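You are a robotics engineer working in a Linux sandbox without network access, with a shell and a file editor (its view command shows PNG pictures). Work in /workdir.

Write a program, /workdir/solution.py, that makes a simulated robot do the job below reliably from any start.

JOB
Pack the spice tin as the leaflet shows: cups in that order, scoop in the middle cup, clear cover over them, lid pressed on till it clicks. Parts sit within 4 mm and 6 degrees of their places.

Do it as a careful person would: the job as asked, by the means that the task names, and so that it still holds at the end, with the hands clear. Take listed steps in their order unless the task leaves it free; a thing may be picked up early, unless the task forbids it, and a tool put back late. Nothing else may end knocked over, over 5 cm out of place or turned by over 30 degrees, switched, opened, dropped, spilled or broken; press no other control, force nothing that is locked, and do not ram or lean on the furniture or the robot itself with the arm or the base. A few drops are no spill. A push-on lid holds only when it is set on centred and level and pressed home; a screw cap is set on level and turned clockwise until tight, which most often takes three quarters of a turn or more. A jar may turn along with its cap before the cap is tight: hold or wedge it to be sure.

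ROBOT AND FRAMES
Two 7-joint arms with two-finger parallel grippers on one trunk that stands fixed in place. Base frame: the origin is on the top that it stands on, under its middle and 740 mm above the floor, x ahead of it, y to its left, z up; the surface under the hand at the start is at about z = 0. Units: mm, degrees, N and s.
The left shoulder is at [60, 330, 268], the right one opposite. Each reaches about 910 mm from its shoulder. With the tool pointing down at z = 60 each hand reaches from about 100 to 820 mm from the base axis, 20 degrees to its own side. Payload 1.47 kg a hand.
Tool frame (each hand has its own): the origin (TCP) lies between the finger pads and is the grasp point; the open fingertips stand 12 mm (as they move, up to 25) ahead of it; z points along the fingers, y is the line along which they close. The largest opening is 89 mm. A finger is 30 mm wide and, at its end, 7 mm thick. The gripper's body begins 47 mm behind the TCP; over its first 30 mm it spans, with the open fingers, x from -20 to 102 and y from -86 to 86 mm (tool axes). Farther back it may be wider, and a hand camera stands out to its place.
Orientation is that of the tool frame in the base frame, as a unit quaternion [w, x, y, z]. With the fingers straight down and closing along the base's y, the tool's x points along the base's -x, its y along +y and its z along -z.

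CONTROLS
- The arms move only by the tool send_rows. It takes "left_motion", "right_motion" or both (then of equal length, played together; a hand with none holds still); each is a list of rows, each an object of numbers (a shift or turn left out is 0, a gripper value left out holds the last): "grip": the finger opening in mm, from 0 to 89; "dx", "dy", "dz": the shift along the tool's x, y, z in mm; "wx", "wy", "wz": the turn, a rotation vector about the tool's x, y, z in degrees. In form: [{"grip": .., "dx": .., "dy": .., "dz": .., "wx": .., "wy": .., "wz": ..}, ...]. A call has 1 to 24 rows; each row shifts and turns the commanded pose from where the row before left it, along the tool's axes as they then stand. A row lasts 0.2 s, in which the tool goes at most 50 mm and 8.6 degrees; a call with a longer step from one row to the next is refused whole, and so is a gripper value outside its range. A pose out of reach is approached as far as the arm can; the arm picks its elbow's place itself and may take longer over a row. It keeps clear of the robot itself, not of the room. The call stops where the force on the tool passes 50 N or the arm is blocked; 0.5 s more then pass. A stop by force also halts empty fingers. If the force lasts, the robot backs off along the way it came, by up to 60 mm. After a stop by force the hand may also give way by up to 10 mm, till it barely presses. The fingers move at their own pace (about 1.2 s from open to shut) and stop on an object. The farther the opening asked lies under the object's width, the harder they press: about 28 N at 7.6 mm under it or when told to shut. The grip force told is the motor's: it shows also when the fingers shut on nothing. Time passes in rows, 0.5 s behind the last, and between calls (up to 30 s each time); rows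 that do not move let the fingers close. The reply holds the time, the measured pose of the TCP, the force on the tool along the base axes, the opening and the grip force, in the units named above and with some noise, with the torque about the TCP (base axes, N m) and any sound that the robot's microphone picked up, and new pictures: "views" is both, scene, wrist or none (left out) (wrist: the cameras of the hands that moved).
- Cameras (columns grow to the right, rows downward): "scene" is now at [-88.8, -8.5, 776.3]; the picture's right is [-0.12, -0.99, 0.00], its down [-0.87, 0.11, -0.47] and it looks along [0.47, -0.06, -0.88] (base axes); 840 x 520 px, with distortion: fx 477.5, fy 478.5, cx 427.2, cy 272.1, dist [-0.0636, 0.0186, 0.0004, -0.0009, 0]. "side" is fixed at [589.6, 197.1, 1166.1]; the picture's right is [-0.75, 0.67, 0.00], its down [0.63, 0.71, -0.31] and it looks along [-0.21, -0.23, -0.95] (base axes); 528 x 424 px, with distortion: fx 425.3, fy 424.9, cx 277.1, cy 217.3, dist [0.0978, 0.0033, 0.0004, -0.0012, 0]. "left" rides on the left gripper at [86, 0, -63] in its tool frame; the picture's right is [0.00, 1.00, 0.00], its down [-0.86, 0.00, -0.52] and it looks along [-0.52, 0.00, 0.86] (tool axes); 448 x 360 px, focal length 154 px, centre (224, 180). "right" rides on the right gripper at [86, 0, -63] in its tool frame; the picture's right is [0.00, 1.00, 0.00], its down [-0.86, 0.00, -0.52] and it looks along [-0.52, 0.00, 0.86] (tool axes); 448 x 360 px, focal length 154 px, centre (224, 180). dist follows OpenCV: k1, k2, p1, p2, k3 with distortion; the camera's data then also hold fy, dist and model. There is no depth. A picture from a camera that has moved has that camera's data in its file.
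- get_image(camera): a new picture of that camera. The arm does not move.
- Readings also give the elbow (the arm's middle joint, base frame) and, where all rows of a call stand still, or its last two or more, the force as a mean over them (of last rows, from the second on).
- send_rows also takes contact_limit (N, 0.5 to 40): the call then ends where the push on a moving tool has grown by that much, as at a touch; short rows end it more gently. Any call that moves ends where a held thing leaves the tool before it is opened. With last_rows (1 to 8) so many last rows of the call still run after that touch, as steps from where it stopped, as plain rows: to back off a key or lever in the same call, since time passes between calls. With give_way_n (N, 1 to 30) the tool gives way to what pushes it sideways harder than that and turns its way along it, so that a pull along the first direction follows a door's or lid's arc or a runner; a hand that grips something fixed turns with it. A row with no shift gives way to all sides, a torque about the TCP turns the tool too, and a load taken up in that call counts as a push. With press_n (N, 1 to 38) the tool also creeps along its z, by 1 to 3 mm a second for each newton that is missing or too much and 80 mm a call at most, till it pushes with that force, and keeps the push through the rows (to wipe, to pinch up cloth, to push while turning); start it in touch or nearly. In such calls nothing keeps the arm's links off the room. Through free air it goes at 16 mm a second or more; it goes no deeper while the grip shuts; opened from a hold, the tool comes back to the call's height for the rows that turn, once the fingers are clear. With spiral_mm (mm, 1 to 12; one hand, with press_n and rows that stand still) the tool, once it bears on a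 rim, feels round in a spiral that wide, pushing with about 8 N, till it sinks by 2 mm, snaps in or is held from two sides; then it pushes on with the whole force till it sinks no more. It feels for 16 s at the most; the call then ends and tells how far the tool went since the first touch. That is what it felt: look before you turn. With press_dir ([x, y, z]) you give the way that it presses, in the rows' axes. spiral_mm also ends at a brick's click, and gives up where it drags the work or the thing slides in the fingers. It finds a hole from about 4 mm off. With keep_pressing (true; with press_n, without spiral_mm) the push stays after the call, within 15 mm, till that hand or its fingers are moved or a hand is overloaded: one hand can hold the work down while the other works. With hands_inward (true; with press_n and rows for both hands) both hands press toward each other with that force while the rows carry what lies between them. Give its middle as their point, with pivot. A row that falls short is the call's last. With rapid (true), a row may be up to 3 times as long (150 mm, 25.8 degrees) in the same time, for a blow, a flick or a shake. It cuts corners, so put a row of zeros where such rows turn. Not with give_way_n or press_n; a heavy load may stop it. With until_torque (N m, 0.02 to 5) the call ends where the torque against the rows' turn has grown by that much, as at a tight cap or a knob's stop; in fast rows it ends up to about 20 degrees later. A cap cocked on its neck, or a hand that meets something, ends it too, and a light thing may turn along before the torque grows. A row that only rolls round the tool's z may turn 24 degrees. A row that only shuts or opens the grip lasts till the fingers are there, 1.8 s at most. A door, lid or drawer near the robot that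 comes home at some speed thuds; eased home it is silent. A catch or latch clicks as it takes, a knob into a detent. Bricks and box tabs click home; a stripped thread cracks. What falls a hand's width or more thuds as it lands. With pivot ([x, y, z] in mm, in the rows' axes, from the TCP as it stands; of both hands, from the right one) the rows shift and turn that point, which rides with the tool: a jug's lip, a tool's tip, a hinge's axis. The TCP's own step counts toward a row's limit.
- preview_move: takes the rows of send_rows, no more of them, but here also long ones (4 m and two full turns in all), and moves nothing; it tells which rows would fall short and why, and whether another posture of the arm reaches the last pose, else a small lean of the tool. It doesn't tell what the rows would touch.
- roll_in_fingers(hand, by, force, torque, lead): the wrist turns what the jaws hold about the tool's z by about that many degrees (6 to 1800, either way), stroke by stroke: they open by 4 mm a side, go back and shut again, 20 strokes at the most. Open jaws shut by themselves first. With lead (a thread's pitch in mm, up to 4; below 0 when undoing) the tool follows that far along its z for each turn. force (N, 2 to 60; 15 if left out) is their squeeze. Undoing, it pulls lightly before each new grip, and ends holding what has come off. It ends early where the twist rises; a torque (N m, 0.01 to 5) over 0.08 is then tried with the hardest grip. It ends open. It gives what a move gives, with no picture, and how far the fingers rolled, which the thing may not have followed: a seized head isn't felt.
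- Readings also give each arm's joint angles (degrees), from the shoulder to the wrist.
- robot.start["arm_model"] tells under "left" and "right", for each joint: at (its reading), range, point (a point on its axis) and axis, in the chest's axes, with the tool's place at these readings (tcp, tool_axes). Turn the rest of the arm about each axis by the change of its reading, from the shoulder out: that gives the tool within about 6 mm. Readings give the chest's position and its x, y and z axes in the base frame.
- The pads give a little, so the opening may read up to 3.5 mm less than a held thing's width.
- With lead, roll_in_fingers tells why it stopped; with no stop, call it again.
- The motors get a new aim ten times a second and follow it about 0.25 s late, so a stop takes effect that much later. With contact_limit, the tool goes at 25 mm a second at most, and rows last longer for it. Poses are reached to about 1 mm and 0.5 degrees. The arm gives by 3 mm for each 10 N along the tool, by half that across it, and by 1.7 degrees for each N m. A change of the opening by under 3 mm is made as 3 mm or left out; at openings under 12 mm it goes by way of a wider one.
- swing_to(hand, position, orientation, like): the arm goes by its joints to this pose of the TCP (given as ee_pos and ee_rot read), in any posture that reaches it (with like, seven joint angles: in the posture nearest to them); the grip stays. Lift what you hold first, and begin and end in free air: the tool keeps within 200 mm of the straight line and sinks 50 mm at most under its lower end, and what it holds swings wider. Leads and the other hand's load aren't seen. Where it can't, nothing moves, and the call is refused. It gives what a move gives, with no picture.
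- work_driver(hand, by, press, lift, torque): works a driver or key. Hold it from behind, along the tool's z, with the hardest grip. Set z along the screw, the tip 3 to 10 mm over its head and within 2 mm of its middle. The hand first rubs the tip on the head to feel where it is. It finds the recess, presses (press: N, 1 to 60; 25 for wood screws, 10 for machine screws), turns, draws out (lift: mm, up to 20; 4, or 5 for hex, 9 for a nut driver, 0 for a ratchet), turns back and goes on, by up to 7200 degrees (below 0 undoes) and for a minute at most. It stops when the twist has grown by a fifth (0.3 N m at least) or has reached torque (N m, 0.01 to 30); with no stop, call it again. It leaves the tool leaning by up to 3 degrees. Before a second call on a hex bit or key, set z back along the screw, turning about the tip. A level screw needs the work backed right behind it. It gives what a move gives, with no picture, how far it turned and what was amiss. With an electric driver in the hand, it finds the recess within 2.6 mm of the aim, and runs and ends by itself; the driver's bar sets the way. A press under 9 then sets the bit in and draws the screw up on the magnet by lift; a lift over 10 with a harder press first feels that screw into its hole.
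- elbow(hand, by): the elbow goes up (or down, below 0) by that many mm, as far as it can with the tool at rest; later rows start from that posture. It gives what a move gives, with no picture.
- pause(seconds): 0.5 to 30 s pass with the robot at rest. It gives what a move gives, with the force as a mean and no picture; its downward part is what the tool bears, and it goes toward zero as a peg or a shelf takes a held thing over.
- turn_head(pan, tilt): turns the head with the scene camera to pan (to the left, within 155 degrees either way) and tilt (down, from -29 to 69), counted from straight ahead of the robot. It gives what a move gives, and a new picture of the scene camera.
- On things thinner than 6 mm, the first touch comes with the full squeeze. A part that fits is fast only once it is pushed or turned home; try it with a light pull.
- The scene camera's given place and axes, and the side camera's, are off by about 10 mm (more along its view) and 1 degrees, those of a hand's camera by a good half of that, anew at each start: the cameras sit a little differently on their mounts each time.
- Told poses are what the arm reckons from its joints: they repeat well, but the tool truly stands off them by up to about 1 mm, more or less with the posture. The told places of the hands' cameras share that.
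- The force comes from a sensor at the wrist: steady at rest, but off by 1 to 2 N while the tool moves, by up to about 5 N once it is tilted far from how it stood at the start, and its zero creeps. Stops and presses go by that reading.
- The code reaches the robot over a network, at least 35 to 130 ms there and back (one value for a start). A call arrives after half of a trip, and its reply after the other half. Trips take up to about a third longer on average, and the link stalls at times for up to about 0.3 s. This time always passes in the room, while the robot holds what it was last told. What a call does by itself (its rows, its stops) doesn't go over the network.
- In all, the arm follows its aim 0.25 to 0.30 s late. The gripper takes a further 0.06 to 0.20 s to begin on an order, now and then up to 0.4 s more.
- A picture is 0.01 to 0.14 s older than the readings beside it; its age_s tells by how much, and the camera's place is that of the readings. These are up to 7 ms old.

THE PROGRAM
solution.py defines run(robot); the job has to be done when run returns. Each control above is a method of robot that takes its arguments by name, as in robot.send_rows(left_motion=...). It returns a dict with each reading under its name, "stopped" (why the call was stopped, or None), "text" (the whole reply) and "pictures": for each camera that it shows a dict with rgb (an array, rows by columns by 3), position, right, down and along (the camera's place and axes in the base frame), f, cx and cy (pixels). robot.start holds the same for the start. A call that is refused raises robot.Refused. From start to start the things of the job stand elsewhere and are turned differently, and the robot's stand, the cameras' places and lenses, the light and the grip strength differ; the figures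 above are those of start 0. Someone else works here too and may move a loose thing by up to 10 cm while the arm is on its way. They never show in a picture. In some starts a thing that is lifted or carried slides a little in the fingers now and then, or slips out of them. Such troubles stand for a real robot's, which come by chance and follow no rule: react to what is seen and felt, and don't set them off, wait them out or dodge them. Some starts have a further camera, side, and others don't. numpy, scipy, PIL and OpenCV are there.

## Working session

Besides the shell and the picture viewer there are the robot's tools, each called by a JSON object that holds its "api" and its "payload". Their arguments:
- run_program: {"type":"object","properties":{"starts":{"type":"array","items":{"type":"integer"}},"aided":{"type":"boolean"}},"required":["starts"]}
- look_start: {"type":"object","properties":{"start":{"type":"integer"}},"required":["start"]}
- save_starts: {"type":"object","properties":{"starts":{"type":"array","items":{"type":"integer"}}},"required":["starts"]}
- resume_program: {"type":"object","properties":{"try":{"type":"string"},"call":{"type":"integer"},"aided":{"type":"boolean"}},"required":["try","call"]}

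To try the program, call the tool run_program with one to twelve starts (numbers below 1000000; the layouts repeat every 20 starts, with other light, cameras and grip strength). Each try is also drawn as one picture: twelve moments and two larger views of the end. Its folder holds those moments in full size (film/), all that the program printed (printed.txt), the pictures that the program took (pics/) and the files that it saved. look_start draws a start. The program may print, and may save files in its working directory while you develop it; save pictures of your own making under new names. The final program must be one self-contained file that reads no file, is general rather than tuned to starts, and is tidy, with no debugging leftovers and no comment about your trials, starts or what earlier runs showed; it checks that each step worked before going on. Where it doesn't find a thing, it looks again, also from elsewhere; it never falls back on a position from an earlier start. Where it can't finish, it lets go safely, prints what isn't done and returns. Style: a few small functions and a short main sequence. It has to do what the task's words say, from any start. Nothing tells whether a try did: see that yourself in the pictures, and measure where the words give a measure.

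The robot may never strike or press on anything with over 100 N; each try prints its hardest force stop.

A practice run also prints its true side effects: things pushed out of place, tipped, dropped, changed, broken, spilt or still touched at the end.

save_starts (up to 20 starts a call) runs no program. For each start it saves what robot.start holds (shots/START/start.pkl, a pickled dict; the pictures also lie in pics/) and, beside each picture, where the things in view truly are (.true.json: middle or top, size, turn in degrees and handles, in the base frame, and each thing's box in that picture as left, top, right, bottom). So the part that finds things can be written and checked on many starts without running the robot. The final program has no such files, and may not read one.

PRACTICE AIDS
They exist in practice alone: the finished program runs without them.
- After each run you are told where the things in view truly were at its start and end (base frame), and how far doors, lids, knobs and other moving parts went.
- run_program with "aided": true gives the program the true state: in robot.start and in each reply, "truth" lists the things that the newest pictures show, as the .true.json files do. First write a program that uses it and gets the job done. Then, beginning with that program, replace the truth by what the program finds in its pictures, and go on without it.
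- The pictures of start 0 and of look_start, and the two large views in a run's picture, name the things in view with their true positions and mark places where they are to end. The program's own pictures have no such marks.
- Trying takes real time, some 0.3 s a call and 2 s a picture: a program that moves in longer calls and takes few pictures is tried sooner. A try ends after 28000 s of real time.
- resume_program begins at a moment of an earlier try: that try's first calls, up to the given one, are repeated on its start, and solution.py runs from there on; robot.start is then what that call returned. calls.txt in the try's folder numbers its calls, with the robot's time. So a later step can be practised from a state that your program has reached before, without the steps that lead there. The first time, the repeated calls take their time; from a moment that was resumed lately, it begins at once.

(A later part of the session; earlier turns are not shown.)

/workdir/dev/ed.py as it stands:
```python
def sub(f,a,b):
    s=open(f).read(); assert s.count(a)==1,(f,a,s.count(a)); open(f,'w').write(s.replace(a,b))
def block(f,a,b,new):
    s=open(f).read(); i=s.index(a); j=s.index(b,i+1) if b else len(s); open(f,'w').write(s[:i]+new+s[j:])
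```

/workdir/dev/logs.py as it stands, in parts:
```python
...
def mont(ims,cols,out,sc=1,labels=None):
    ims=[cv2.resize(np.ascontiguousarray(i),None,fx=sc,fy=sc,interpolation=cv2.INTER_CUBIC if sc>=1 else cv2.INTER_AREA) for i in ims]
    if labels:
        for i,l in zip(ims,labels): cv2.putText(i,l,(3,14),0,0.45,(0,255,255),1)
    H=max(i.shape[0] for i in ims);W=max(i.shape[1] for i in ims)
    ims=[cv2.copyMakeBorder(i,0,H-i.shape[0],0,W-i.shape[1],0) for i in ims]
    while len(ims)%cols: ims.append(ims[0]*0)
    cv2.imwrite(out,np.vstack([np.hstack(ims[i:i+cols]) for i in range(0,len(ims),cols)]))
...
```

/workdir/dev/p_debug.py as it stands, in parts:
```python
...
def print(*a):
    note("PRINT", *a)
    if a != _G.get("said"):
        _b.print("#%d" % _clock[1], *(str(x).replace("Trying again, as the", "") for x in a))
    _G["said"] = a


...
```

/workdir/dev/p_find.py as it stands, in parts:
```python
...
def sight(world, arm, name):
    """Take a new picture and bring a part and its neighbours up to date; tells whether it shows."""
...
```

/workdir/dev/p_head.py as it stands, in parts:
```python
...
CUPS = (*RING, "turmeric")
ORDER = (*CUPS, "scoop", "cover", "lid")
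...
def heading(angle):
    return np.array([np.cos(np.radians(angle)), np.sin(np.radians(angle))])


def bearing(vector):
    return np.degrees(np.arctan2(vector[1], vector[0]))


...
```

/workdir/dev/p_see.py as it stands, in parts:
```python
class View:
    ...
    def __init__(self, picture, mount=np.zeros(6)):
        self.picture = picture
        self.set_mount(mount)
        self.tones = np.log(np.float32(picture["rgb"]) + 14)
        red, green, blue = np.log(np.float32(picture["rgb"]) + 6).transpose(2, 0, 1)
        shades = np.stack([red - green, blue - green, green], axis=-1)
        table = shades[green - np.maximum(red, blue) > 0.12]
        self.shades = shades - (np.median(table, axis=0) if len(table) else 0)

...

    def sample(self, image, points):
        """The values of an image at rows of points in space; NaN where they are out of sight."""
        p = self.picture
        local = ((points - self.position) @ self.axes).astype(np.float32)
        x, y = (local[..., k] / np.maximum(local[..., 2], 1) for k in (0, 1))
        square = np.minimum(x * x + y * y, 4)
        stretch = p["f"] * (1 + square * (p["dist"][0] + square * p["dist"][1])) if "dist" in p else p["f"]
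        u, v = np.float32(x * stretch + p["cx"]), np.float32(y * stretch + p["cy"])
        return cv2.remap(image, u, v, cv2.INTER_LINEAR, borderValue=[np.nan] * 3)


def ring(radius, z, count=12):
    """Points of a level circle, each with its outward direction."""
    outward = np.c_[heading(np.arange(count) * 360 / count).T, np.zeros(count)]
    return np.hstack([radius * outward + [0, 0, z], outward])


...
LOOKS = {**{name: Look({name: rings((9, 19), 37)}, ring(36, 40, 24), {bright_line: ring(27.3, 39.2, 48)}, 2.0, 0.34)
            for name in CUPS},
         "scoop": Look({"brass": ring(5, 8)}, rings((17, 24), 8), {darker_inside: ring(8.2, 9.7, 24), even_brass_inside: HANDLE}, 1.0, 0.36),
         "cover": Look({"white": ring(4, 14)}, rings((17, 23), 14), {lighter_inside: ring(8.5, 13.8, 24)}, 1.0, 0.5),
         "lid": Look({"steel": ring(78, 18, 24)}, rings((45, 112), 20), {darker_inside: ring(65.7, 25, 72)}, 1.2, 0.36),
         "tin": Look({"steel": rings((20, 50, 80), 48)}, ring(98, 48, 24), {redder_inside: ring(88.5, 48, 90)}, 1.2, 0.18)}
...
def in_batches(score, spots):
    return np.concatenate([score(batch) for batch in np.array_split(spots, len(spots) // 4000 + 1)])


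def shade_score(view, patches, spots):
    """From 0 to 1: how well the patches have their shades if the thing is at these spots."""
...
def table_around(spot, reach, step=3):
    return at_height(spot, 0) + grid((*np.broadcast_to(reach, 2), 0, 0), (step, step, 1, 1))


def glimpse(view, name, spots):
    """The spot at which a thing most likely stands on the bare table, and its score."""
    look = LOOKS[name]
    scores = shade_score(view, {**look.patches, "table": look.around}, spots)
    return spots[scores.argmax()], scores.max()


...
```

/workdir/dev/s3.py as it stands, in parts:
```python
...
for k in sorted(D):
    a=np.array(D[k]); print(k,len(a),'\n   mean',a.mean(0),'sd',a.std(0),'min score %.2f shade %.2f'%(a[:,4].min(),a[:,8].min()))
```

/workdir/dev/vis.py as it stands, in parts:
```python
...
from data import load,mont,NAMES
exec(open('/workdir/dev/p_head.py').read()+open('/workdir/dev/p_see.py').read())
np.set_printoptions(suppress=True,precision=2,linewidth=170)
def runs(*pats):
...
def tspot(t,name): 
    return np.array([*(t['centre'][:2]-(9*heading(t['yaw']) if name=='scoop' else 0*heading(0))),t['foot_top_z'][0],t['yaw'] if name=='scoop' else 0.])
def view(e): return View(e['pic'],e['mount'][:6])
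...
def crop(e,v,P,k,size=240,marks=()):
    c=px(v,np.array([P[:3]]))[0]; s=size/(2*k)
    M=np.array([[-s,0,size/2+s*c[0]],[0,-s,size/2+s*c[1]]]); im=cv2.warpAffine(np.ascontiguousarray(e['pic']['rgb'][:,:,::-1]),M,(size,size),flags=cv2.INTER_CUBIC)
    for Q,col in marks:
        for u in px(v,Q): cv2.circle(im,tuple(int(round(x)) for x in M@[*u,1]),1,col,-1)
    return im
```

View /workdir/view/a.png

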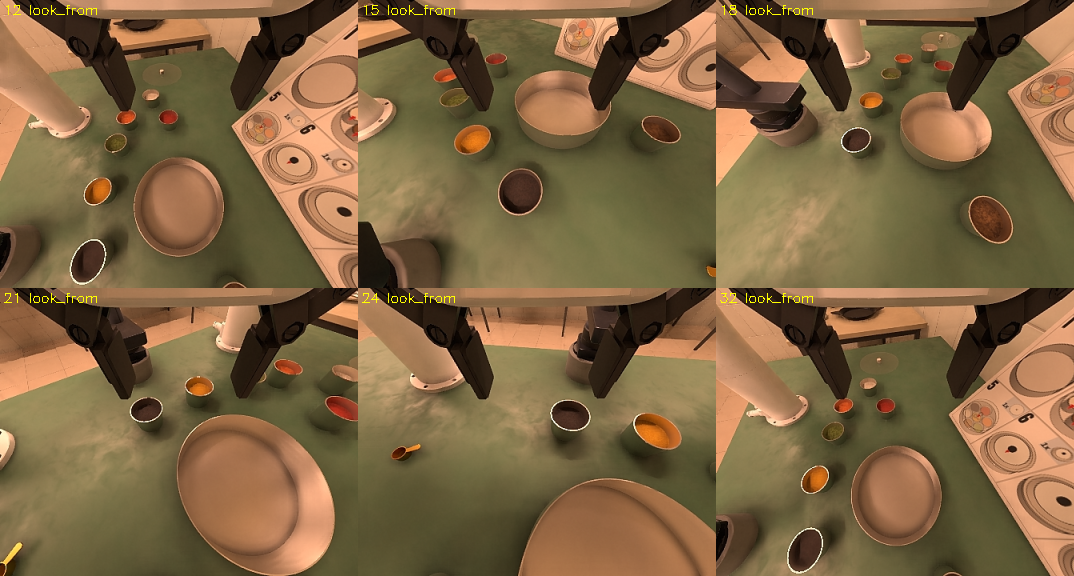

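```bash
cd /workdir/dev; cat > s19.py <<'E'
from vis import *
rows=[]
for b,L in runs(*sys.argv[1:]):
    D=[];refs={}
    for e in L[::2]:
        red,green,blue=np.log(np.float32(e['pic']['rgb'][::2,::2])+6).transpose(2,0,1)
        sh=np.stack([red-green,blue-green,green],-1)
        old=sh[green-np.maximum(red,blue)>0.12]
        old=np.median(old,0) if len(old) else np.full(3,np.nan)
        lvl=np.percentile(sh[...,0],12)
        new=np.median(sh[np.abs(sh[...,0]-lvl)<0.12],0)
        D.append(new-old); refs.setdefault(e['cam'][0],[]).append(new)
    D=np.array(D)
    print(b[:3]+b[-3:],'mean',np.nanmean(D,0),'max',np.nanmax(np.abs(D),0),*('%s %s sd %s'%(k,np.median(v,0)[:2],np.abs(v-np.median(v,0)).max(0)[:2]) for k,v in sorted(refs.items()) if k!='s'))
E
python s19.py '032*' '030*' '029*' 2>/dev/null | sed 's/  */ /g; s/\[ /[/g; s/ \]/]/g'
```

```text
032t69 mean [-0. -0. -0.] max [0.01 0. 0.01] l [-0.24 -0.3] sd [0.02 0.01] r [-0.21 -0.31] sd [0.04 0.02]
032t70 mean [-0. 0. 0.01] max [0.01 0.01 0.05] l [-0.31 -0.19] sd [0.02 0.02] r [-0.29 -0.22] sd [0.02 0.03]
032t71 mean [0. 0. -0.] max [0.01 0.03 0.01] l [-0.25 -0.23] sd [0.03 0.03] r [-0.21 -0.25] sd [0.02 0.02]
032t72 mean [-0. -0. 0.] max [0. 0. 0.01] l [0.08 -0.45] sd [0.02 0.02]
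032t73 mean [-0. -0. -0.] max [0.01 0.01 0.02] l [-0.27 -0.23] sd [0.03 0.03] r [-0.21 -0.29] sd [0.02 0.02]
032t74 mean [-0. -0. -0.01] max [0.01 0.01 0.03] l [-0.25 -0.29] sd [0.02 0.02] r [-0.24 -0.31] sd [0.03 0.03]
032t75 mean [0. 0. 0.] max [0.01 0.01 0.05] l [-0.21 -0.33] sd [0.02 0.01] r [-0.21 -0.31] sd [0.02 0.02]
032t76 mean [0. 0. 0.] max [0.01 0.01 0.03] l [-0.25 -0.24] sd [0.04 0.03] r [-0.33 -0.2] sd [0.04 0.02]
032t77 mean [-0. -0. -0.] max [0.01 0.01 0.01] l [-0.21 -0.33] sd [0.04 0.03] r [-0.22 -0.35] sd [0.03 0.02]
032t78 mean [0. 0. 0.01] max [0.01 0.01 0.06] l [-0.26 -0.23] sd [0.02 0.02] r [-0.21 -0.28] sd [0.03 0.02]
032t79 mean [-0. 0.01 0.] max [0.01 0.39 0.04] l [-0.24 -0.28] sd [0.05 0.05] r [-0.24 -0.25] sd [0.02 0.37]
032t80 mean [-0. -0. -0.] max [0.01 0.01 0.02] l [-0.25 -0.24] sd [0.03 0.03] r [-0.25 -0.25] sd [0.03 0.01]
030t63 mean [-0. -0. -0.] max [0.01 0.01 0.03] l [-0.26 -0.25] sd [0.03 0.02] r [-0.22 -0.25] sd [0.02 0.02]
030t64 mean [-0. -0. -0.] max [0.01 0.01 0.03] l [-0.23 -0.25] sd [0.03 0.03] r [-0.26 -0.26] sd [0.01 0.02]
030t65 mean [-0. -0. 0.] max [0.01 0.02 0.02] l [-0.23 -0.26] sd [0.03 0.03] r [-0.28 -0.23] sd [0.02 0.03]
030t66 mean [-0. -0. -0.] max [0.01 0.01 0.05] l [-0.23 -0.25] sd [0.04 0.03] r [-0.26 -0.22] sd [0.03 0.03]
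030t67 mean [0. 0. -0.] max [0.01 0.02 0.03] l [-0.23 -0.28] sd [0.03 0.02] r [-0.23 -0.31] sd [0.03 0.02]
030t68 mean [0. 0. 0.] max [0.01 0.01 0.02] l [-0.22 -0.32] sd [0.03 0.02] r [-0.2 -0.34] sd [0.02 0.01]
029t43 mean [0.02 0.01 0.] max [0.1 0.08 0.04] l [-0.19 -0.34] sd [0.02 0.02] r [-0.04 -0.43] sd [0.01 0.01]
029t45 mean [0. 0. 0.] max [0.01 0.01 0.02] l [-0.19 -0.34] sd [0.03 0.03] r [-0.24 -0.32] sd [0.01 0.02]
029t47 mean [0. 0. 0.] max [0.01 0.01 0.03] l [-0.2 -0.28] sd [0.04 0.02] r [-0.19 -0.34] sd [0.01 0.02]
029t48 mean [0.01 0.01 0.01] max [0.03 0.02 0.06] l [-0.17 -0.35] sd [0.03 0.03] r [-0.22 -0.32] sd [0.02 0.01]
029t49 mean [0.01 0.01 0.02] max [0.02 0.02 0.1] l [-0.2 -0.29] sd [0.03 0.02] r [-0.15 -0.31] sd [0.02 0.01]
029t55 mean [-0. -0. 0.01] max [0.01 0.01 0.05] l [-0.28 -0.22] sd [0.03 0.02] r [-0.27 -0.23] sd [0.02 0.02]
029t56 mean [-0. -0. 0.] max [0.02 0.02 0.04] l [-0.27 -0.25] sd [0.03 0.03] r [-0.25 -0.28] sd [0.02 0.02]
029t57 mean [-0. -0. -0.] max [0.01 0.01 0.01] l [-0.24 -0.22] sd [0.03 0.04] r [-0.22 -0.23] sd [0.02 0.03]
029t58 mean [-0. -0. -0.] max [0.02 0.01 0.04] l [-0.23 -0.27] sd [0.03 0.02] r [-0.24 -0.28] sd [0.02 0.01]
029t60 mean [-0. -0. 0.] max [0.01 0.01 0.01] l [-0.26 -0.21] sd [0.02 0.01] r [-0.24 -0.23] sd [0.04 0.02]
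029t61 mean [-0. -0. 0.] max [0.01 0.01 0.05] l [-0.28 -0.21] sd [0.04 0.03] r [-0.27 -0.22] sd [0.02 0.02]
029t62 mean [-0. -0. 0.] max [0.01 0.01 0.02] l [-0.28 -0.2] sd [0.03 0.03] r [-0.24 -0.24] sd [0.02 0.02]
```

```bash
cd /workdir/dev; python - <<'E'
from ed import *
sub('s19.py','''        lvl=np.percentile(sh[...,0],12)
        new=np.median(sh[np.abs(sh[...,0]-lvl)<0.12],0)''','''        g=green-np.maximum(red,blue)
        new=np.median(sh[g>np.percentile(g,88)-0.1],0)''')
sub('p_see.py','''        table = shades[green - np.maximum(red, blue) > 0.12]
        self.shades = shades - (np.median(table, axis=0) if len(table) else 0)''','''        greenness = green - np.maximum(red, blue)
        table = shades[greenness > np.percentile(greenness, 88) - 0.1]
        self.shades = shades - np.median(table, axis=0)''')
E
python s19.py '032*' '030*' '029*' '022*' 2>/dev/null | sed 's/  */ /g; s/\[ /[/g; s/ \]/]/g' | cut -d' ' -f1,6-9 | tr '\n' ';'; python - <<'E'
from vis import *
for b,L in runs('032_start72'):
    for e in L[5:11]:
        v=view(e); t=tspot(e['T']['tin'],'tin'); look=LOOKS['tin']
        g=glimpse(v,'tin',table_around(t,120))
        print(e['call'],'glimpse',g[0]-t,round(g[1],2),[ (n[:3],round(float(shade_score(v,LOOKS[n].patches,tspot(e['T'][n],n)[None])[0]),2)) for n in ORDER])
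E
```

```text
032t69 max [0.01 0.01 0.02];032t70 max [0.01 0.01 0.02];032t71 max [0.01 0.01 0.01];032t72 max [0. 0. 0.01];032t73 max [0.01 0.01 0.02];032t74 max [0.02 0.02 0.05];032t75 max [0.01 0.01 0.02];032t76 max [0.01 0.01 0.03];032t77 max [0.03 0.02 0.02];032t78 max [0.01 0.01 0.03];032t79 max [0.01 0.02 0.04];032t80 max [0.02 0.02 0.04];030t63 max [0.02 0.02 0.04];030t64 max [0.02 0.01 0.04];030t65 max [0.02 0.02 0.02];030t66 max [0.01 0.01 0.07];030t67 max [0.03 0.02 0.06];030t68 max [0.02 0.01 0.04];029t43 max [0.1 0.07 0.05];029t45 max [0.01 0.01 0.02];029t47 max [0.01 0.01 0.03];029t48 max [0.02 0.02 0.05];029t49 max [0.02 0.02 0.08];029t55 max [0.01 0.02 0.03];029t56 max [0.03 0.02 0.02];029t57 max [0.02 0.02 0.03];029t58 max [0.03 0.02 0.08];029t60 max [0.01 0.01 0.03];029t61 max [0.01 0.01 0.03];029t62 max [0.01 0.01 0.03];022t40 max [0.03 0.04 0.04];022t41 max [0.01 0.01 0.02];022t42 max [0.01 0.01 0.02];022t44 max [0.02 0.01 0.05];022t46 max [0.02 0.02 0.02];022t48 max [0.03 0.02 0.06];022t50 max [0.02 0.02 0.05];022t51 max [0.02 0.01 0.02];022t52 max [0.02 0.02 0.03];022t53 max [0.02 0.01 0.02];022t54 max [0.02 0.02 0.04];022t59 max [0.02 0.01 0.02];8 glimpse [15. 27.  0.  0.] 0.7 [('len', 0.38), ('fen', 0.35), ('cum', 0.28), ('ura', 0.45), ('mus', 0.34), ('chi', 0.34), ('tur', 0.34), ('sco', 0.0), ('cov', 0.07), ('lid', 0.39)]
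12 glimpse [9. 0. 0. 0.] 0.81 [('len', 0.36), ('fen', 0.44), ('cum', 0.0), ('ura', 0.54), ('mus', 0.56), ('chi', 0.6), ('tur', 0.39), ('sco', 0.0), ('cov', 0.15), ('lid', 0.0)]
15 glimpse [12.  0.  0.  0.] 0.63 [('len', 0.46), ('fen', 0.49), ('cum', 0.45), ('ura', 0.0), ('mus', 0.65), ('chi', 0.32), ('tur', 0.58), ('sco', 0.0), ('cov', 0.0), ('lid', 0.0)]
18 glimpse [6. 6. 0. 0.] 0.63 [('len', 0.25), ('fen', 0.39), ('cum', 0.53), ('ura', 0.19), ('mus', 0.52), ('chi', 0.31), ('tur', 0.43), ('sco', 0.0), ('cov', 0.32), ('lid', 0.0)]
21 glimpse [-3. 12.  0.  0.] 0.55 [('len', 0.31), ('fen', 0.0), ('cum', 0.0), ('ura', 0.25), ('mus', 0.51), ('chi', 0.41), ('tur', 0.46), ('sco', 0.0), ('cov', 0.0), ('lid', 0.0)]
24 glimpse [-42. -24.   0.   0.] 0.15 [('len', 0.0), ('fen', 0.0), ('cum', 0.0), ('ura', 0.0), ('mus', 0.55), ('chi', 0.0), ('tur', 0.38), ('sco', 0.22), ('cov', 0.0), ('lid', 0.0)]
```

```bash
cd /workdir/dev
cat > fall.py <<'E'
from vis import *
def cases():
    for b,L in runs('032*'):
        name=[n for n in CUPS if L[-1]['T'].get(n,{}).get('tilt',0)>8]
        if not name: continue
        name=name[0]; t=L[-1]['T'][name]
        E=[e for e in L if e['tag'] in('look_from','look_toppled') and e['T'].get(name,{}).get('tilt',0)>8 and e['cam']!='scene']
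        far=[e for e in E if e['state'][e['cam']+'_ee_pos'][2]>150]; near=[e for e in E if e['state'][e['cam']+'_ee_pos'][2]<150]
        if E: yield b,name,t,far,near
if __name__=='__main__':
    ims=[];lab=[]
    for b,name,t,far,near in cases():
        print(b,name,t['centre'],t['tilt'],len(far),len(near))
        for e in (near+[None]*4)[:4]:
            ims.append(crop(e,view(e),np.array(t['centre']),55,200) if e else np.zeros((200,200,3),np.uint8)); lab.append('%s %s t%d'%(b[-2:],name[:3],t['tilt']))
    mont(ims,8,'/workdir/view/a.png',1,lab)
E
python fall.py
```

```text
032_start69 turmeric [345.0, 46.0, 30.0] 84 4 4
032_start70 turmeric [323.0, -59.0, 48.0] 35 4 4
032_start71 cumin [276.0, 75.0, 30.0] 84 4 4
032_start73 cumin [254.0, 72.0, 26.0] 84 4 4
032_start74 lentil [392.0, -266.0, 30.0] 84 4 4
032_start75 cumin [213.0, 103.0, 54.0] 11 3 4
032_start79 chilli [471.0, 211.0, 26.0] 84 4 3
032_start80 urad [341.0, 41.0, 30.0] 41 4 4
```

View /workdir/view/a.png

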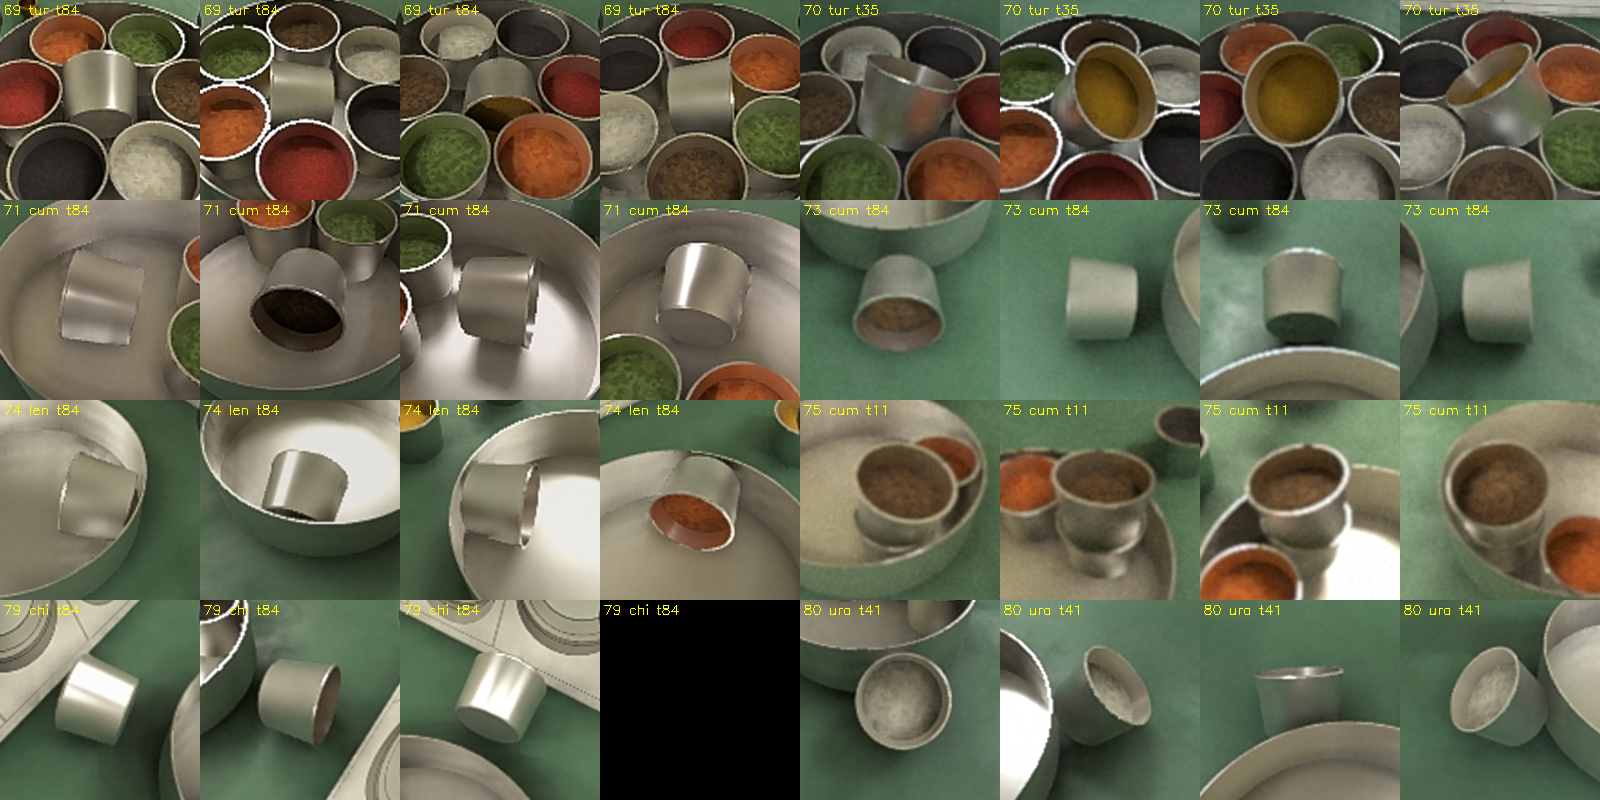

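```bash
cd /workdir/dev; python - <<'E'
from ed import *
sub('p_see.py','''    def sample(self, image, points):
        """The values of an image at rows of points in space; NaN where they are out of sight."""
        p = self.picture''','''    def pixels(self, points):
        """Where points in space show, as column + row * 1j."""
        p = self.picture''')
sub('p_see.py','''        u, v = np.float32(x * stretch + p["cx"]), np.float32(y * stretch + p["cy"])
        return cv2.remap(image, u, v, cv2.INTER_LINEAR, borderValue=[np.nan] * 3)''','''        return np.complex64((x + 1j * y) * stretch + complex(p["cx"], p["cy"]))

    def sample(self, image, points):
        """The values of an image at rows of points in space; NaN where they are out of sight."""
        pixels = self.pixels(points)
        return cv2.remap(image, pixels.real, pixels.imag, cv2.INTER_LINEAR, borderValue=[np.nan] * 3)''')
E
cat > f1.py <<'E'
from fall import *
import time
def edge_field(view, known, blur):
    tones = cv2.GaussianBlur(view.tones, (0, 0), 0.8)
    slopes = (cv2.Scharr(tones, -1, 1, 0) + 1j * cv2.Scharr(tones, -1, 0, 1)) / 32
    field = (slopes ** 2).mean(axis=-1)
    field = field / (np.abs(field) + SAT ** 2)
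    field = np.dstack([field.real, field.imag]).astype(np.float32)
    for rim in known:
        pixels = view.pixels(rim)
        cv2.polylines(field, [np.int32(np.c_[pixels.real, pixels.imag] * 16)], True, (0, 0), 4, shift=4)
    return cv2.GaussianBlur(field, (0, 0), blur)
def unit(v): return v/np.linalg.norm(v,axis=-1,keepdims=True)
ARC=heading(np.linspace(0,180,8)).T
NEAR=np.vstack([np.c_[27.8*ARC,np.zeros(8)],[[-27,0,-10],[-26,0,-20],[-25,0,-30]],np.c_[24*ARC[::-1],np.full(8,-40)],[[25,0,-30],[26,0,-20],[27,0,-10]]])
OPEN=np.vstack([NEAR,np.c_[27.8*ARC*[1,-1],np.zeros(8)]]);SHUT=np.vstack([NEAR,[[27.8,0,0]],np.c_[24*ARC*[1,-1],np.full(8,-40)][1:]])
def axis_of(p):
    t=np.linalg.norm(p[:,3:],axis=1,keepdims=True)+1e-6
    return np.c_[p[:,3:]/t*np.sin(np.radians(t)),np.cos(np.radians(t))]
def outline(view,p):
    axis=axis_of(p); sight=view.position-p[:,:3]
    across=unit(np.cross(axis,sight)); frame=np.stack([across,np.cross(across,axis),axis],1)
    return p[:,None,:3]+np.where(((axis*sight).sum(1)>0)[:,None,None],OPEN,SHUT)@frame
def score(views,fields,p):
    def one(p):
        total=0
        for v,f in zip(views,fields):
            px=v.pixels(outline(v,p)); mid,along=(px[:,1:]+px[:,:-1])/2,np.diff(px)
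            e=cv2.remap(f,mid.real,mid.imag,cv2.INTER_LINEAR)
            total=total-((e[...,0]-1j*e[...,1])*along**2/(np.abs(along)**2+1)).real.mean(1)
        return total/len(views)
    return in_batches(one,p)
def lowest(p):
    t=np.radians(np.linalg.norm(p[:,3:],axis=1))
    return np.minimum(p[:,2]-40*np.cos(t)-24*np.sin(t),p[:,2]-28*np.sin(t))
def fit(views,known,centre,N=100000):
    rng=np.random.default_rng(0)
    tilt=np.minimum(rng.uniform(0,130,N),84)
    p=np.c_[centre[:2]+rng.uniform(-140,140,(N,2)),np.zeros(N),tilt[:,None]*heading(rng.uniform(0,360,N)).T]
    p[:,2]=np.where(tilt==84,2,np.maximum(2,rng.uniform(-20,50,N)))-lowest(p)
    for blur,keep in SCHED:
        fields=[edge_field(v,known,blur) for v in views]
        s=score(views,fields,p)-(lowest(p)<-3)-(lowest(p)>52)
        o=np.argsort(-s)[:keep]; best=p[o]
        p=np.vstack([best,(best[:,None]+rng.normal(0,blur*np.array([1,1,1,2.5,2.5]),(keep,KIDS//keep,5))).reshape(-1,5)])
    return best[0],s[o[0]]
SAT=0.03;KIDS=20000;SCHED=[(3,2000),(2.5,1000),(2,500),(1.5,200),(1,50),(.7,10),(.5,1)]
def known_rims(e,name):
    K=[ring(27.3,39.5,32)[:,:3]+s[:3] for n,s in e['spots'].items() if n in CUPS and n!=name]
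    return K+[ring(88,48,64)[:,:3]+e['spots']['tin'][:3]]
if __name__=='__main__':
    ims=[];lab=[]
    for b,name,t,far,near in cases():
        e=far[0]; c=e['spots'][name]
        for E,cc in ((far,c),(near,np.array(t['centre']))):
            V=[view(e) for e in E]; t0=time.time()
            p,s=fit(V,known_rims(e,name),cc)
            print(b[-2:],name[:3],'err',p[:3]-20*axis_of(p[None])[0]-t['centre'],'tilt %.0f/%d'%(np.hypot(*p[3:]),t['tilt']),'head %.0f'%bearing(p[3:]),'score %.2f'%s,'%.0fs'%(time.time()-t0),end=' | ')
        print()
E
python f1.py | sed 's/  */ /g; s/\[ /[/g; s/ \]/]/g'
```

```text
69 tur err [0.38 -1.4 -2.18] tilt 83/84 head -89 score 0.38 2s | 69 tur err [-0.19 -0.7 -2.09] tilt 85/84 head -86 score 0.37 2s | 
70 tur err [2.18 0.06 -1.67] tilt 34/35 head 58 score 0.48 2s | 70 tur err [0.86 -1.45 -0.16] tilt 37/35 head 60 score 0.48 2s | 
71 cum err [0.51 -0.58 -0.39] tilt 82/84 head 98 score 0.45 2s | 71 cum err [-0.33 -0.04 -0.02] tilt 83/84 head 95 score 0.49 2s | 
73 cum err [-1.35 1.16 -1.57] tilt 83/84 head 171 score 0.53 2s | 73 cum err [-1.19 1.58 -2.11] tilt 81/84 head 171 score 0.65 2s | 
74 len err [-0.78 1.01 -1.81] tilt 83/84 head 129 score 0.49 2s | 74 len err [-0.44 1.32 -1.22] tilt 84/84 head 131 score 0.54 2s | 
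75 cum err [0.52 -0.04 -1.44] tilt 13/11 head -91 score 0.49 1s | 75 cum err [-1.68 0.15 -2.29] tilt 10/11 head -60 score 0.54 2s | 
79 chi err [-0.11 0.74 -2.82] tilt 83/84 head 7 score 0.65 2s | 79 chi err [-0.33 1.08 -1.41] tilt 83/84 head 8 score 0.72 1s | 
80 ura err [-0.11 -0.56 -1.42] tilt 37/41 head 94 score 0.57 2s | 80 ura err [-0.43 -0.24 -1.36] tilt 39/41 head 92 score 0.55 2s | 
```

```bash
cd /workdir; ls; ls dev; wc -l dev/p_*.py; cat dev/build.sh; cat dev/p_head.py dev/p_see.py
```

```text
dev
pics
runs
shots
solution.py
start0
view
build.sh
common.py
cupstat.py
data.py
dstat.py
ed.py
f1.py
fall.py
inject.py
lib0.py
logs.py
mkscoop.py
mont.py
old
p_arm.py
p_debug.py
p_find.py
p_head.py
p_plan.py
p_see.py
p_task.py
s1.py
s10.py
s11.py
s12.py
s13.py
s14.py
s15.py
s16.py
s17.py
s18.py
s19.py
s2.py
s3.py
s4.py
s5.py
s6.py
s7.py
s8.py
s9.py
t_end.py
t_lid.py
t_slip.py
v0.py
vis.py
x_data.py
x_drop.py
x_elb.py
x_lid.py
x_reach.py
x_rel.py
x_scoop.py
x_seat.py
  156 dev/p_arm.py
  139 dev/p_debug.py
  178 dev/p_find.py
   56 dev/p_head.py
  176 dev/p_plan.py
  182 dev/p_see.py
  185 dev/p_task.py
 1072 total
#!/bin/bash
cd /workdir/dev
cat p_head.py p_see.py p_arm.py p_plan.py p_find.py p_task.py > ../solution.py
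[ "$1" = debug ] && cat p_debug.py >> ../solution.py
python -c "exec(open('/workdir/solution.py').read())" && wc -l ../solution.py
"""Pack the spice tin as its leaflet shows.

A spot (x, y, z, yaw) tells where a thing is: the middle of its foot, for the scoop that of its
bowl and the heading of its handle. A pose (x, y, z, yaw, lean) tells where a hand is: yaw is the
heading of its camera side, counted on past 180 degrees as the wrist winds, and lean dips that side.
"""
from collections import namedtuple
from contextlib import suppress
from itertools import islice, product

import cv2
import numpy as np
from scipy.optimize import least_squares
from scipy.spatial.transform import Rotation

RING = {"lentil": -60, "fennel": -120, "cumin": 180, "urad": 120, "mustard": 60, "chilli": 0}
RING_RADIUS = 57.5
CUPS = (*RING, "turmeric")
ORDER = (*CUPS, "scoop", "cover", "lid")

# seat and carry: the height of the foot when packed and on the way;
# fall: how far over its seat a part is let go, where the fingers have no room to go with it
Part = namedtuple("Part", "radius height seat carry fall")
CUP = Part(28, 40, 4, 58, 10)
PARTS = {**dict.fromkeys(CUPS, CUP), "scoop": Part(29, 11, 30, 58, 1.2), "cover": Part(85.5, 16, 44, 58, 0),
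         "lid": Part(92.5, 47, 39.5, 72, 0), "tin": Part(88.5, 48, 0, 0, 0)}

# The fingertips go along the thing's heading, aside between the fingers and up from its spot.
Grip = namedtuple("Grip", "width opening release along aside up")
GRIPS = {**dict.fromkeys(CUPS, Grip(55.5, 71, 7, 0, 0, 32)), "scoop": Grip(19.6, 36, 2.6, 9, 0, 7.3),
         "cover": Grip(17.2, 34, 10, 0, 0, 6.5), "lid": Grip(27.5, 44, 14, 0, 0, 32)}
SPARE_GRIPS = {**dict.fromkeys(CUPS, Grip(7, 18, 10, 0, 25, 30)), "scoop": Grip(19.6, 62, 12, 0, 0, 6)}


class Trouble(Exception):
    """A step did not work out."""


def heading(angle):
    return np.array([np.cos(np.radians(angle)), np.sin(np.radians(angle))])


def bearing(vector):
    return np.degrees(np.arctan2(vector[1], vector[0]))


def wrap(angle):
    return (angle + 180) % 360 - 180


def apart(one, other):
    return np.linalg.norm(one[..., :2] - other[..., :2], axis=-1)


def at_height(place, z):
    return np.array([place[0], place[1], z, *place[3:]])


class View:
    """A picture in logarithmic tones, with the place of its camera."""

    def __init__(self, picture, mount=np.zeros(6)):
        self.picture = picture
        self.set_mount(mount)
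        self.tones = np.log(np.float32(picture["rgb"]) + 14)
        red, green, blue = np.log(np.float32(picture["rgb"]) + 6).transpose(2, 0, 1)
        shades = np.stack([red - green, blue - green, green], axis=-1)
        greenness = green - np.maximum(red, blue)
        table = shades[greenness > np.percentile(greenness, 88) - 0.1]
        self.shades = shades - np.median(table, axis=0)

    def set_mount(self, mount):
        """Correct the told camera by a shift and a turn in its own axes."""
        axes = np.array([self.picture[key] for key in ("right", "down", "along")]).T
        self.position = self.picture["position"] + axes @ mount[:3]
        self.axes = axes @ Rotation.from_rotvec(mount[3:], degrees=True).as_matrix()
        return self

    def pixels(self, points):
        """Where points in space show, as column + row * 1j."""
        p = self.picture
        local = ((points - self.position) @ self.axes).astype(np.float32)
        x, y = (local[..., k] / np.maximum(local[..., 2], 1) for k in (0, 1))
        square = np.minimum(x * x + y * y, 4)
        stretch = p["f"] * (1 + square * (p["dist"][0] + square * p["dist"][1])) if "dist" in p else p["f"]
        return np.complex64((x + 1j * y) * stretch + complex(p["cx"], p["cy"]))

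    def sample(self, image, points):
        """The values of an image at rows of points in space; NaN where they are out of sight."""
        pixels = self.pixels(points)
        return cv2.remap(image, pixels.real, pixels.imag, cv2.INTER_LINEAR, borderValue=[np.nan] * 3)


def ring(radius, z, count=12):
    """Points of a level circle, each with its outward direction."""
    outward = np.c_[heading(np.arange(count) * 360 / count).T, np.zeros(count)]
    return np.hstack([radius * outward + [0, 0, z], outward])


def rings(radii, z, count=12):
    return np.vstack([ring(radius, z, count) for radius in radii])


def bright_line(inner, on, outer):
    return (on - (inner + outer) / 2).mean(axis=-1)


def redder_inside(inner, on, outer):
    return (inner - outer) @ np.float32([1, -1, 0])


def lighter_inside(inner, on, outer):
    return (inner - outer).mean(axis=-1)


def darker_inside(inner, on, outer):
    return (outer - inner).mean(axis=-1)


def even_brass_inside(inner, on, outer):
    """Brass may be dull or glaring, but a flat strip of it is the same all over."""
    own = inner.mean(axis=-2, keepdims=True)
    evenness = np.linalg.norm(outer - own, axis=-1) - np.linalg.norm(inner - own, axis=-1)
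    return evenness / 4 + (inner - outer) @ np.float32([0.5, 0, -0.3])


# A shade is red less green, blue less green and green, each counted from the table's, and its spread.
SHADES = {"lentil": (0.88, -0.39, -0.3, 0.2), "fennel": (0.11, -0.38, -0.15, 0.16), "cumin": (0.51, -0.1, -0.55, 0.16),
          "urad": (0.3, 0.11, 0.3, 0.14), "mustard": (0.34, 0.2, -0.95, 0.16), "chilli": (1.14, 0.05, -0.8, 0.22),
          "turmeric": (0.57, -0.86, 0.0, 0.22), "brass": (0.64, -1.0, -0.5, 0.45), "steel": (0.28, 0.11, 0.3, 0.17),
          "white": (0.26, 0.13, 0.6, 0.15), "black": (0.27, 0.2, -0.6, 0.17), "table": (0.02, 0.02, -0.05, 0.2)}
HANDLE = np.array([(28.7, y, 9.7, 1, 0, 0) for y in (-2, 0, 2)]
                  + [(x, side * (3 + x / 25), 9.7, 0, side, 0) for x in np.arange(13, 27, 1.2) for side in (-1, 1)])

# patches: shades on the thing; around: where bare table shows; edges: its sharpest outlines by their contrast,
# which is taken over gap to either side; enough: the score that they have to reach
Look = namedtuple("Look", "patches around edges gap enough")
LOOKS = {**{name: Look({name: rings((9, 19), 37)}, ring(36, 40, 24), {bright_line: ring(27.3, 39.2, 48)}, 2.0, 0.34)
            for name in CUPS},
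         "scoop": Look({"brass": ring(5, 8)}, rings((17, 24), 8), {darker_inside: ring(8.2, 9.7, 24), even_brass_inside: HANDLE}, 1.0, 0.36),
         "cover": Look({"white": ring(4, 14)}, rings((17, 23), 14), {lighter_inside: ring(8.5, 13.8, 24)}, 1.0, 0.5),
         "lid": Look({"steel": ring(78, 18, 24)}, rings((45, 112), 20), {darker_inside: ring(65.7, 25, 72)}, 1.2, 0.36),
         "tin": Look({"steel": rings((20, 50, 80), 48)}, ring(98, 48, 24), {redder_inside: ring(88.5, 48, 90)}, 1.2, 0.18)}
LEAFLET = {"white": np.array([(z / 2, y, z) for z in (5, 16) for y in np.linspace(-195, 195, 14)]
                             + [(z / 2, y, z) for z in (10, 25, 40, 55) for y in (-204, -196, 196, 204)]),
           "table": np.array([(x, y, 0) for x in (-4, -14) for y in np.linspace(-195, 195, 14)]
                             + [(z / 2, y, z) for z in (10, 25, 40, 55) for y in (-226, -216, 216, 226)])}


def placed(vectors, spots, shift=True):
    """Vectors given in a thing's own axes, for each of these spots."""
    cos, sin = heading(spots[:, 3:])
    x, y, z = vectors.T[:3]
    turned = np.stack([cos * x - sin * y, sin * x + cos * y, 0 * cos + z], axis=-1)
    return turned + spots[:, None, :3] * shift


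def in_batches(score, spots):
    return np.concatenate([score(batch) for batch in np.array_split(spots, len(spots) // 4000 + 1)])


def shade_score(view, patches, spots):
    """From 0 to 1: how well the patches have their shades if the thing is at these spots."""
    total = np.ones(len(spots))
    for shade, points in patches.items():
        *mean, spread = SHADES[shade]
        likeness = np.exp(-(((view.shades - np.float32(mean)) / np.float32([spread, spread, 4 * spread])) ** 2).sum(axis=-1))
        left = total > 0.03
        if left.any():
            total[left] *= in_batches(lambda some: np.nan_to_num(view.sample(likeness, placed(points, some))).mean(axis=1), spots[left])
    return total


def edge_score(view, look, spots):
    """From 0 to 1: how much of the outlines shows if the thing is at these spots."""
    def score(some, contrast, edge):
        points, outward = placed(edge, some), placed(edge[:, 3:], some, False)
        steps = np.nan_to_num(contrast(*(view.sample(view.tones, points + k * look.gap * outward) for k in (-1, 0, 1))))
        return (steps / (np.abs(steps) + 0.15)).mean(axis=1)
    return in_batches(lambda some: np.mean([score(some, *outline) for outline in look.edges.items()], axis=0), spots)


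def grid(reach, step):
    """Offsets in x, y, z and yaw, out to these reaches."""
    axes = [s * np.arange(-int(r / s + 0.01), int(r / s + 0.01) + 1) for r, s in zip(reach, step)]
    return np.stack(np.meshgrid(*axes), axis=-1).reshape(-1, 4)


def spots_near(view, look, spot, reach, step):
    """Spots round about this one; those at other heights lie along the line of sight."""
    sight_line = np.append(spot[:3] + [0, 0, look.around[0, 2]] - view.position, 0)
    offsets = grid(reach, step)
    return spot + offsets * [1, 1, 0, 1] + offsets[:, 2:3] * sight_line / sight_line[2]


def refine(view, look, spot, rise=False):
    """The nearby spot at which the outline fits best, and its score."""
    reach = np.array([2, 2, 4.8 * rise, 6 * (look is LOOKS["scoop"])])
    for size in (1, 0.35, 0.12):
        spots = spots_near(view, look, spot, size * reach, size * np.array([0.5, 0.5, 1.2, 2]))
        scores = edge_score(view, look, spots)
        spot = spots[scores.argmax()]
    return spot, scores.max()


def locate(view, name, spot, reach, rise=0, turn=20):
    """The exact spot of a thing within reach of this one, or None. At an unknown height it must show more clearly."""
    look = LOOKS[name]
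    spots = spots_near(view, look, spot, (reach, reach, rise, 0), (1.5, 1.5, 4, 1))
    shades = shade_score(view, look.patches, spots) if name != "tin" else np.ones(len(spots))
    spots, shades = spots[shades > 0.25], shades[shades > 0.25]
    if not len(spots):
        return None
    turns = grid((0, 0, 0, turn * (name == "scoop")), (1, 1, 1, 10))
    spots = (spots[:, None] + turns).reshape(-1, 4)
    scores = edge_score(view, look, spots) * np.sqrt(shades).repeat(len(turns))
    if turn < 180:
        scores -= 0.003 * np.abs(spots[:, 3] - spot[3])
    spot, score = refine(view, look, spots[scores.argmax()], rise > 0)
    return spot if score > look.enough + 0.18 * (rise > 0) else None


def table_around(spot, reach, step=3):
    return at_height(spot, 0) + grid((*np.broadcast_to(reach, 2), 0, 0), (step, step, 1, 1))


def glimpse(view, name, spots):
    """The spot at which a thing most likely stands on the bare table, and its score."""
    look = LOOKS[name]
    scores = shade_score(view, {**look.patches, "table": look.around}, spots)
    return spots[scores.argmax()], scores.max()


def find_leaflet(views, spot, reach, step):
    """The middle of the leaflet's front edge and the way it faces."""
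    spots = spot + grid(reach, step)
    scores = sum(shade_score(view, {shade: points}, spots) for view in views for shade, points in LEAFLET.items())
    return spots[scores.argmax()]
```

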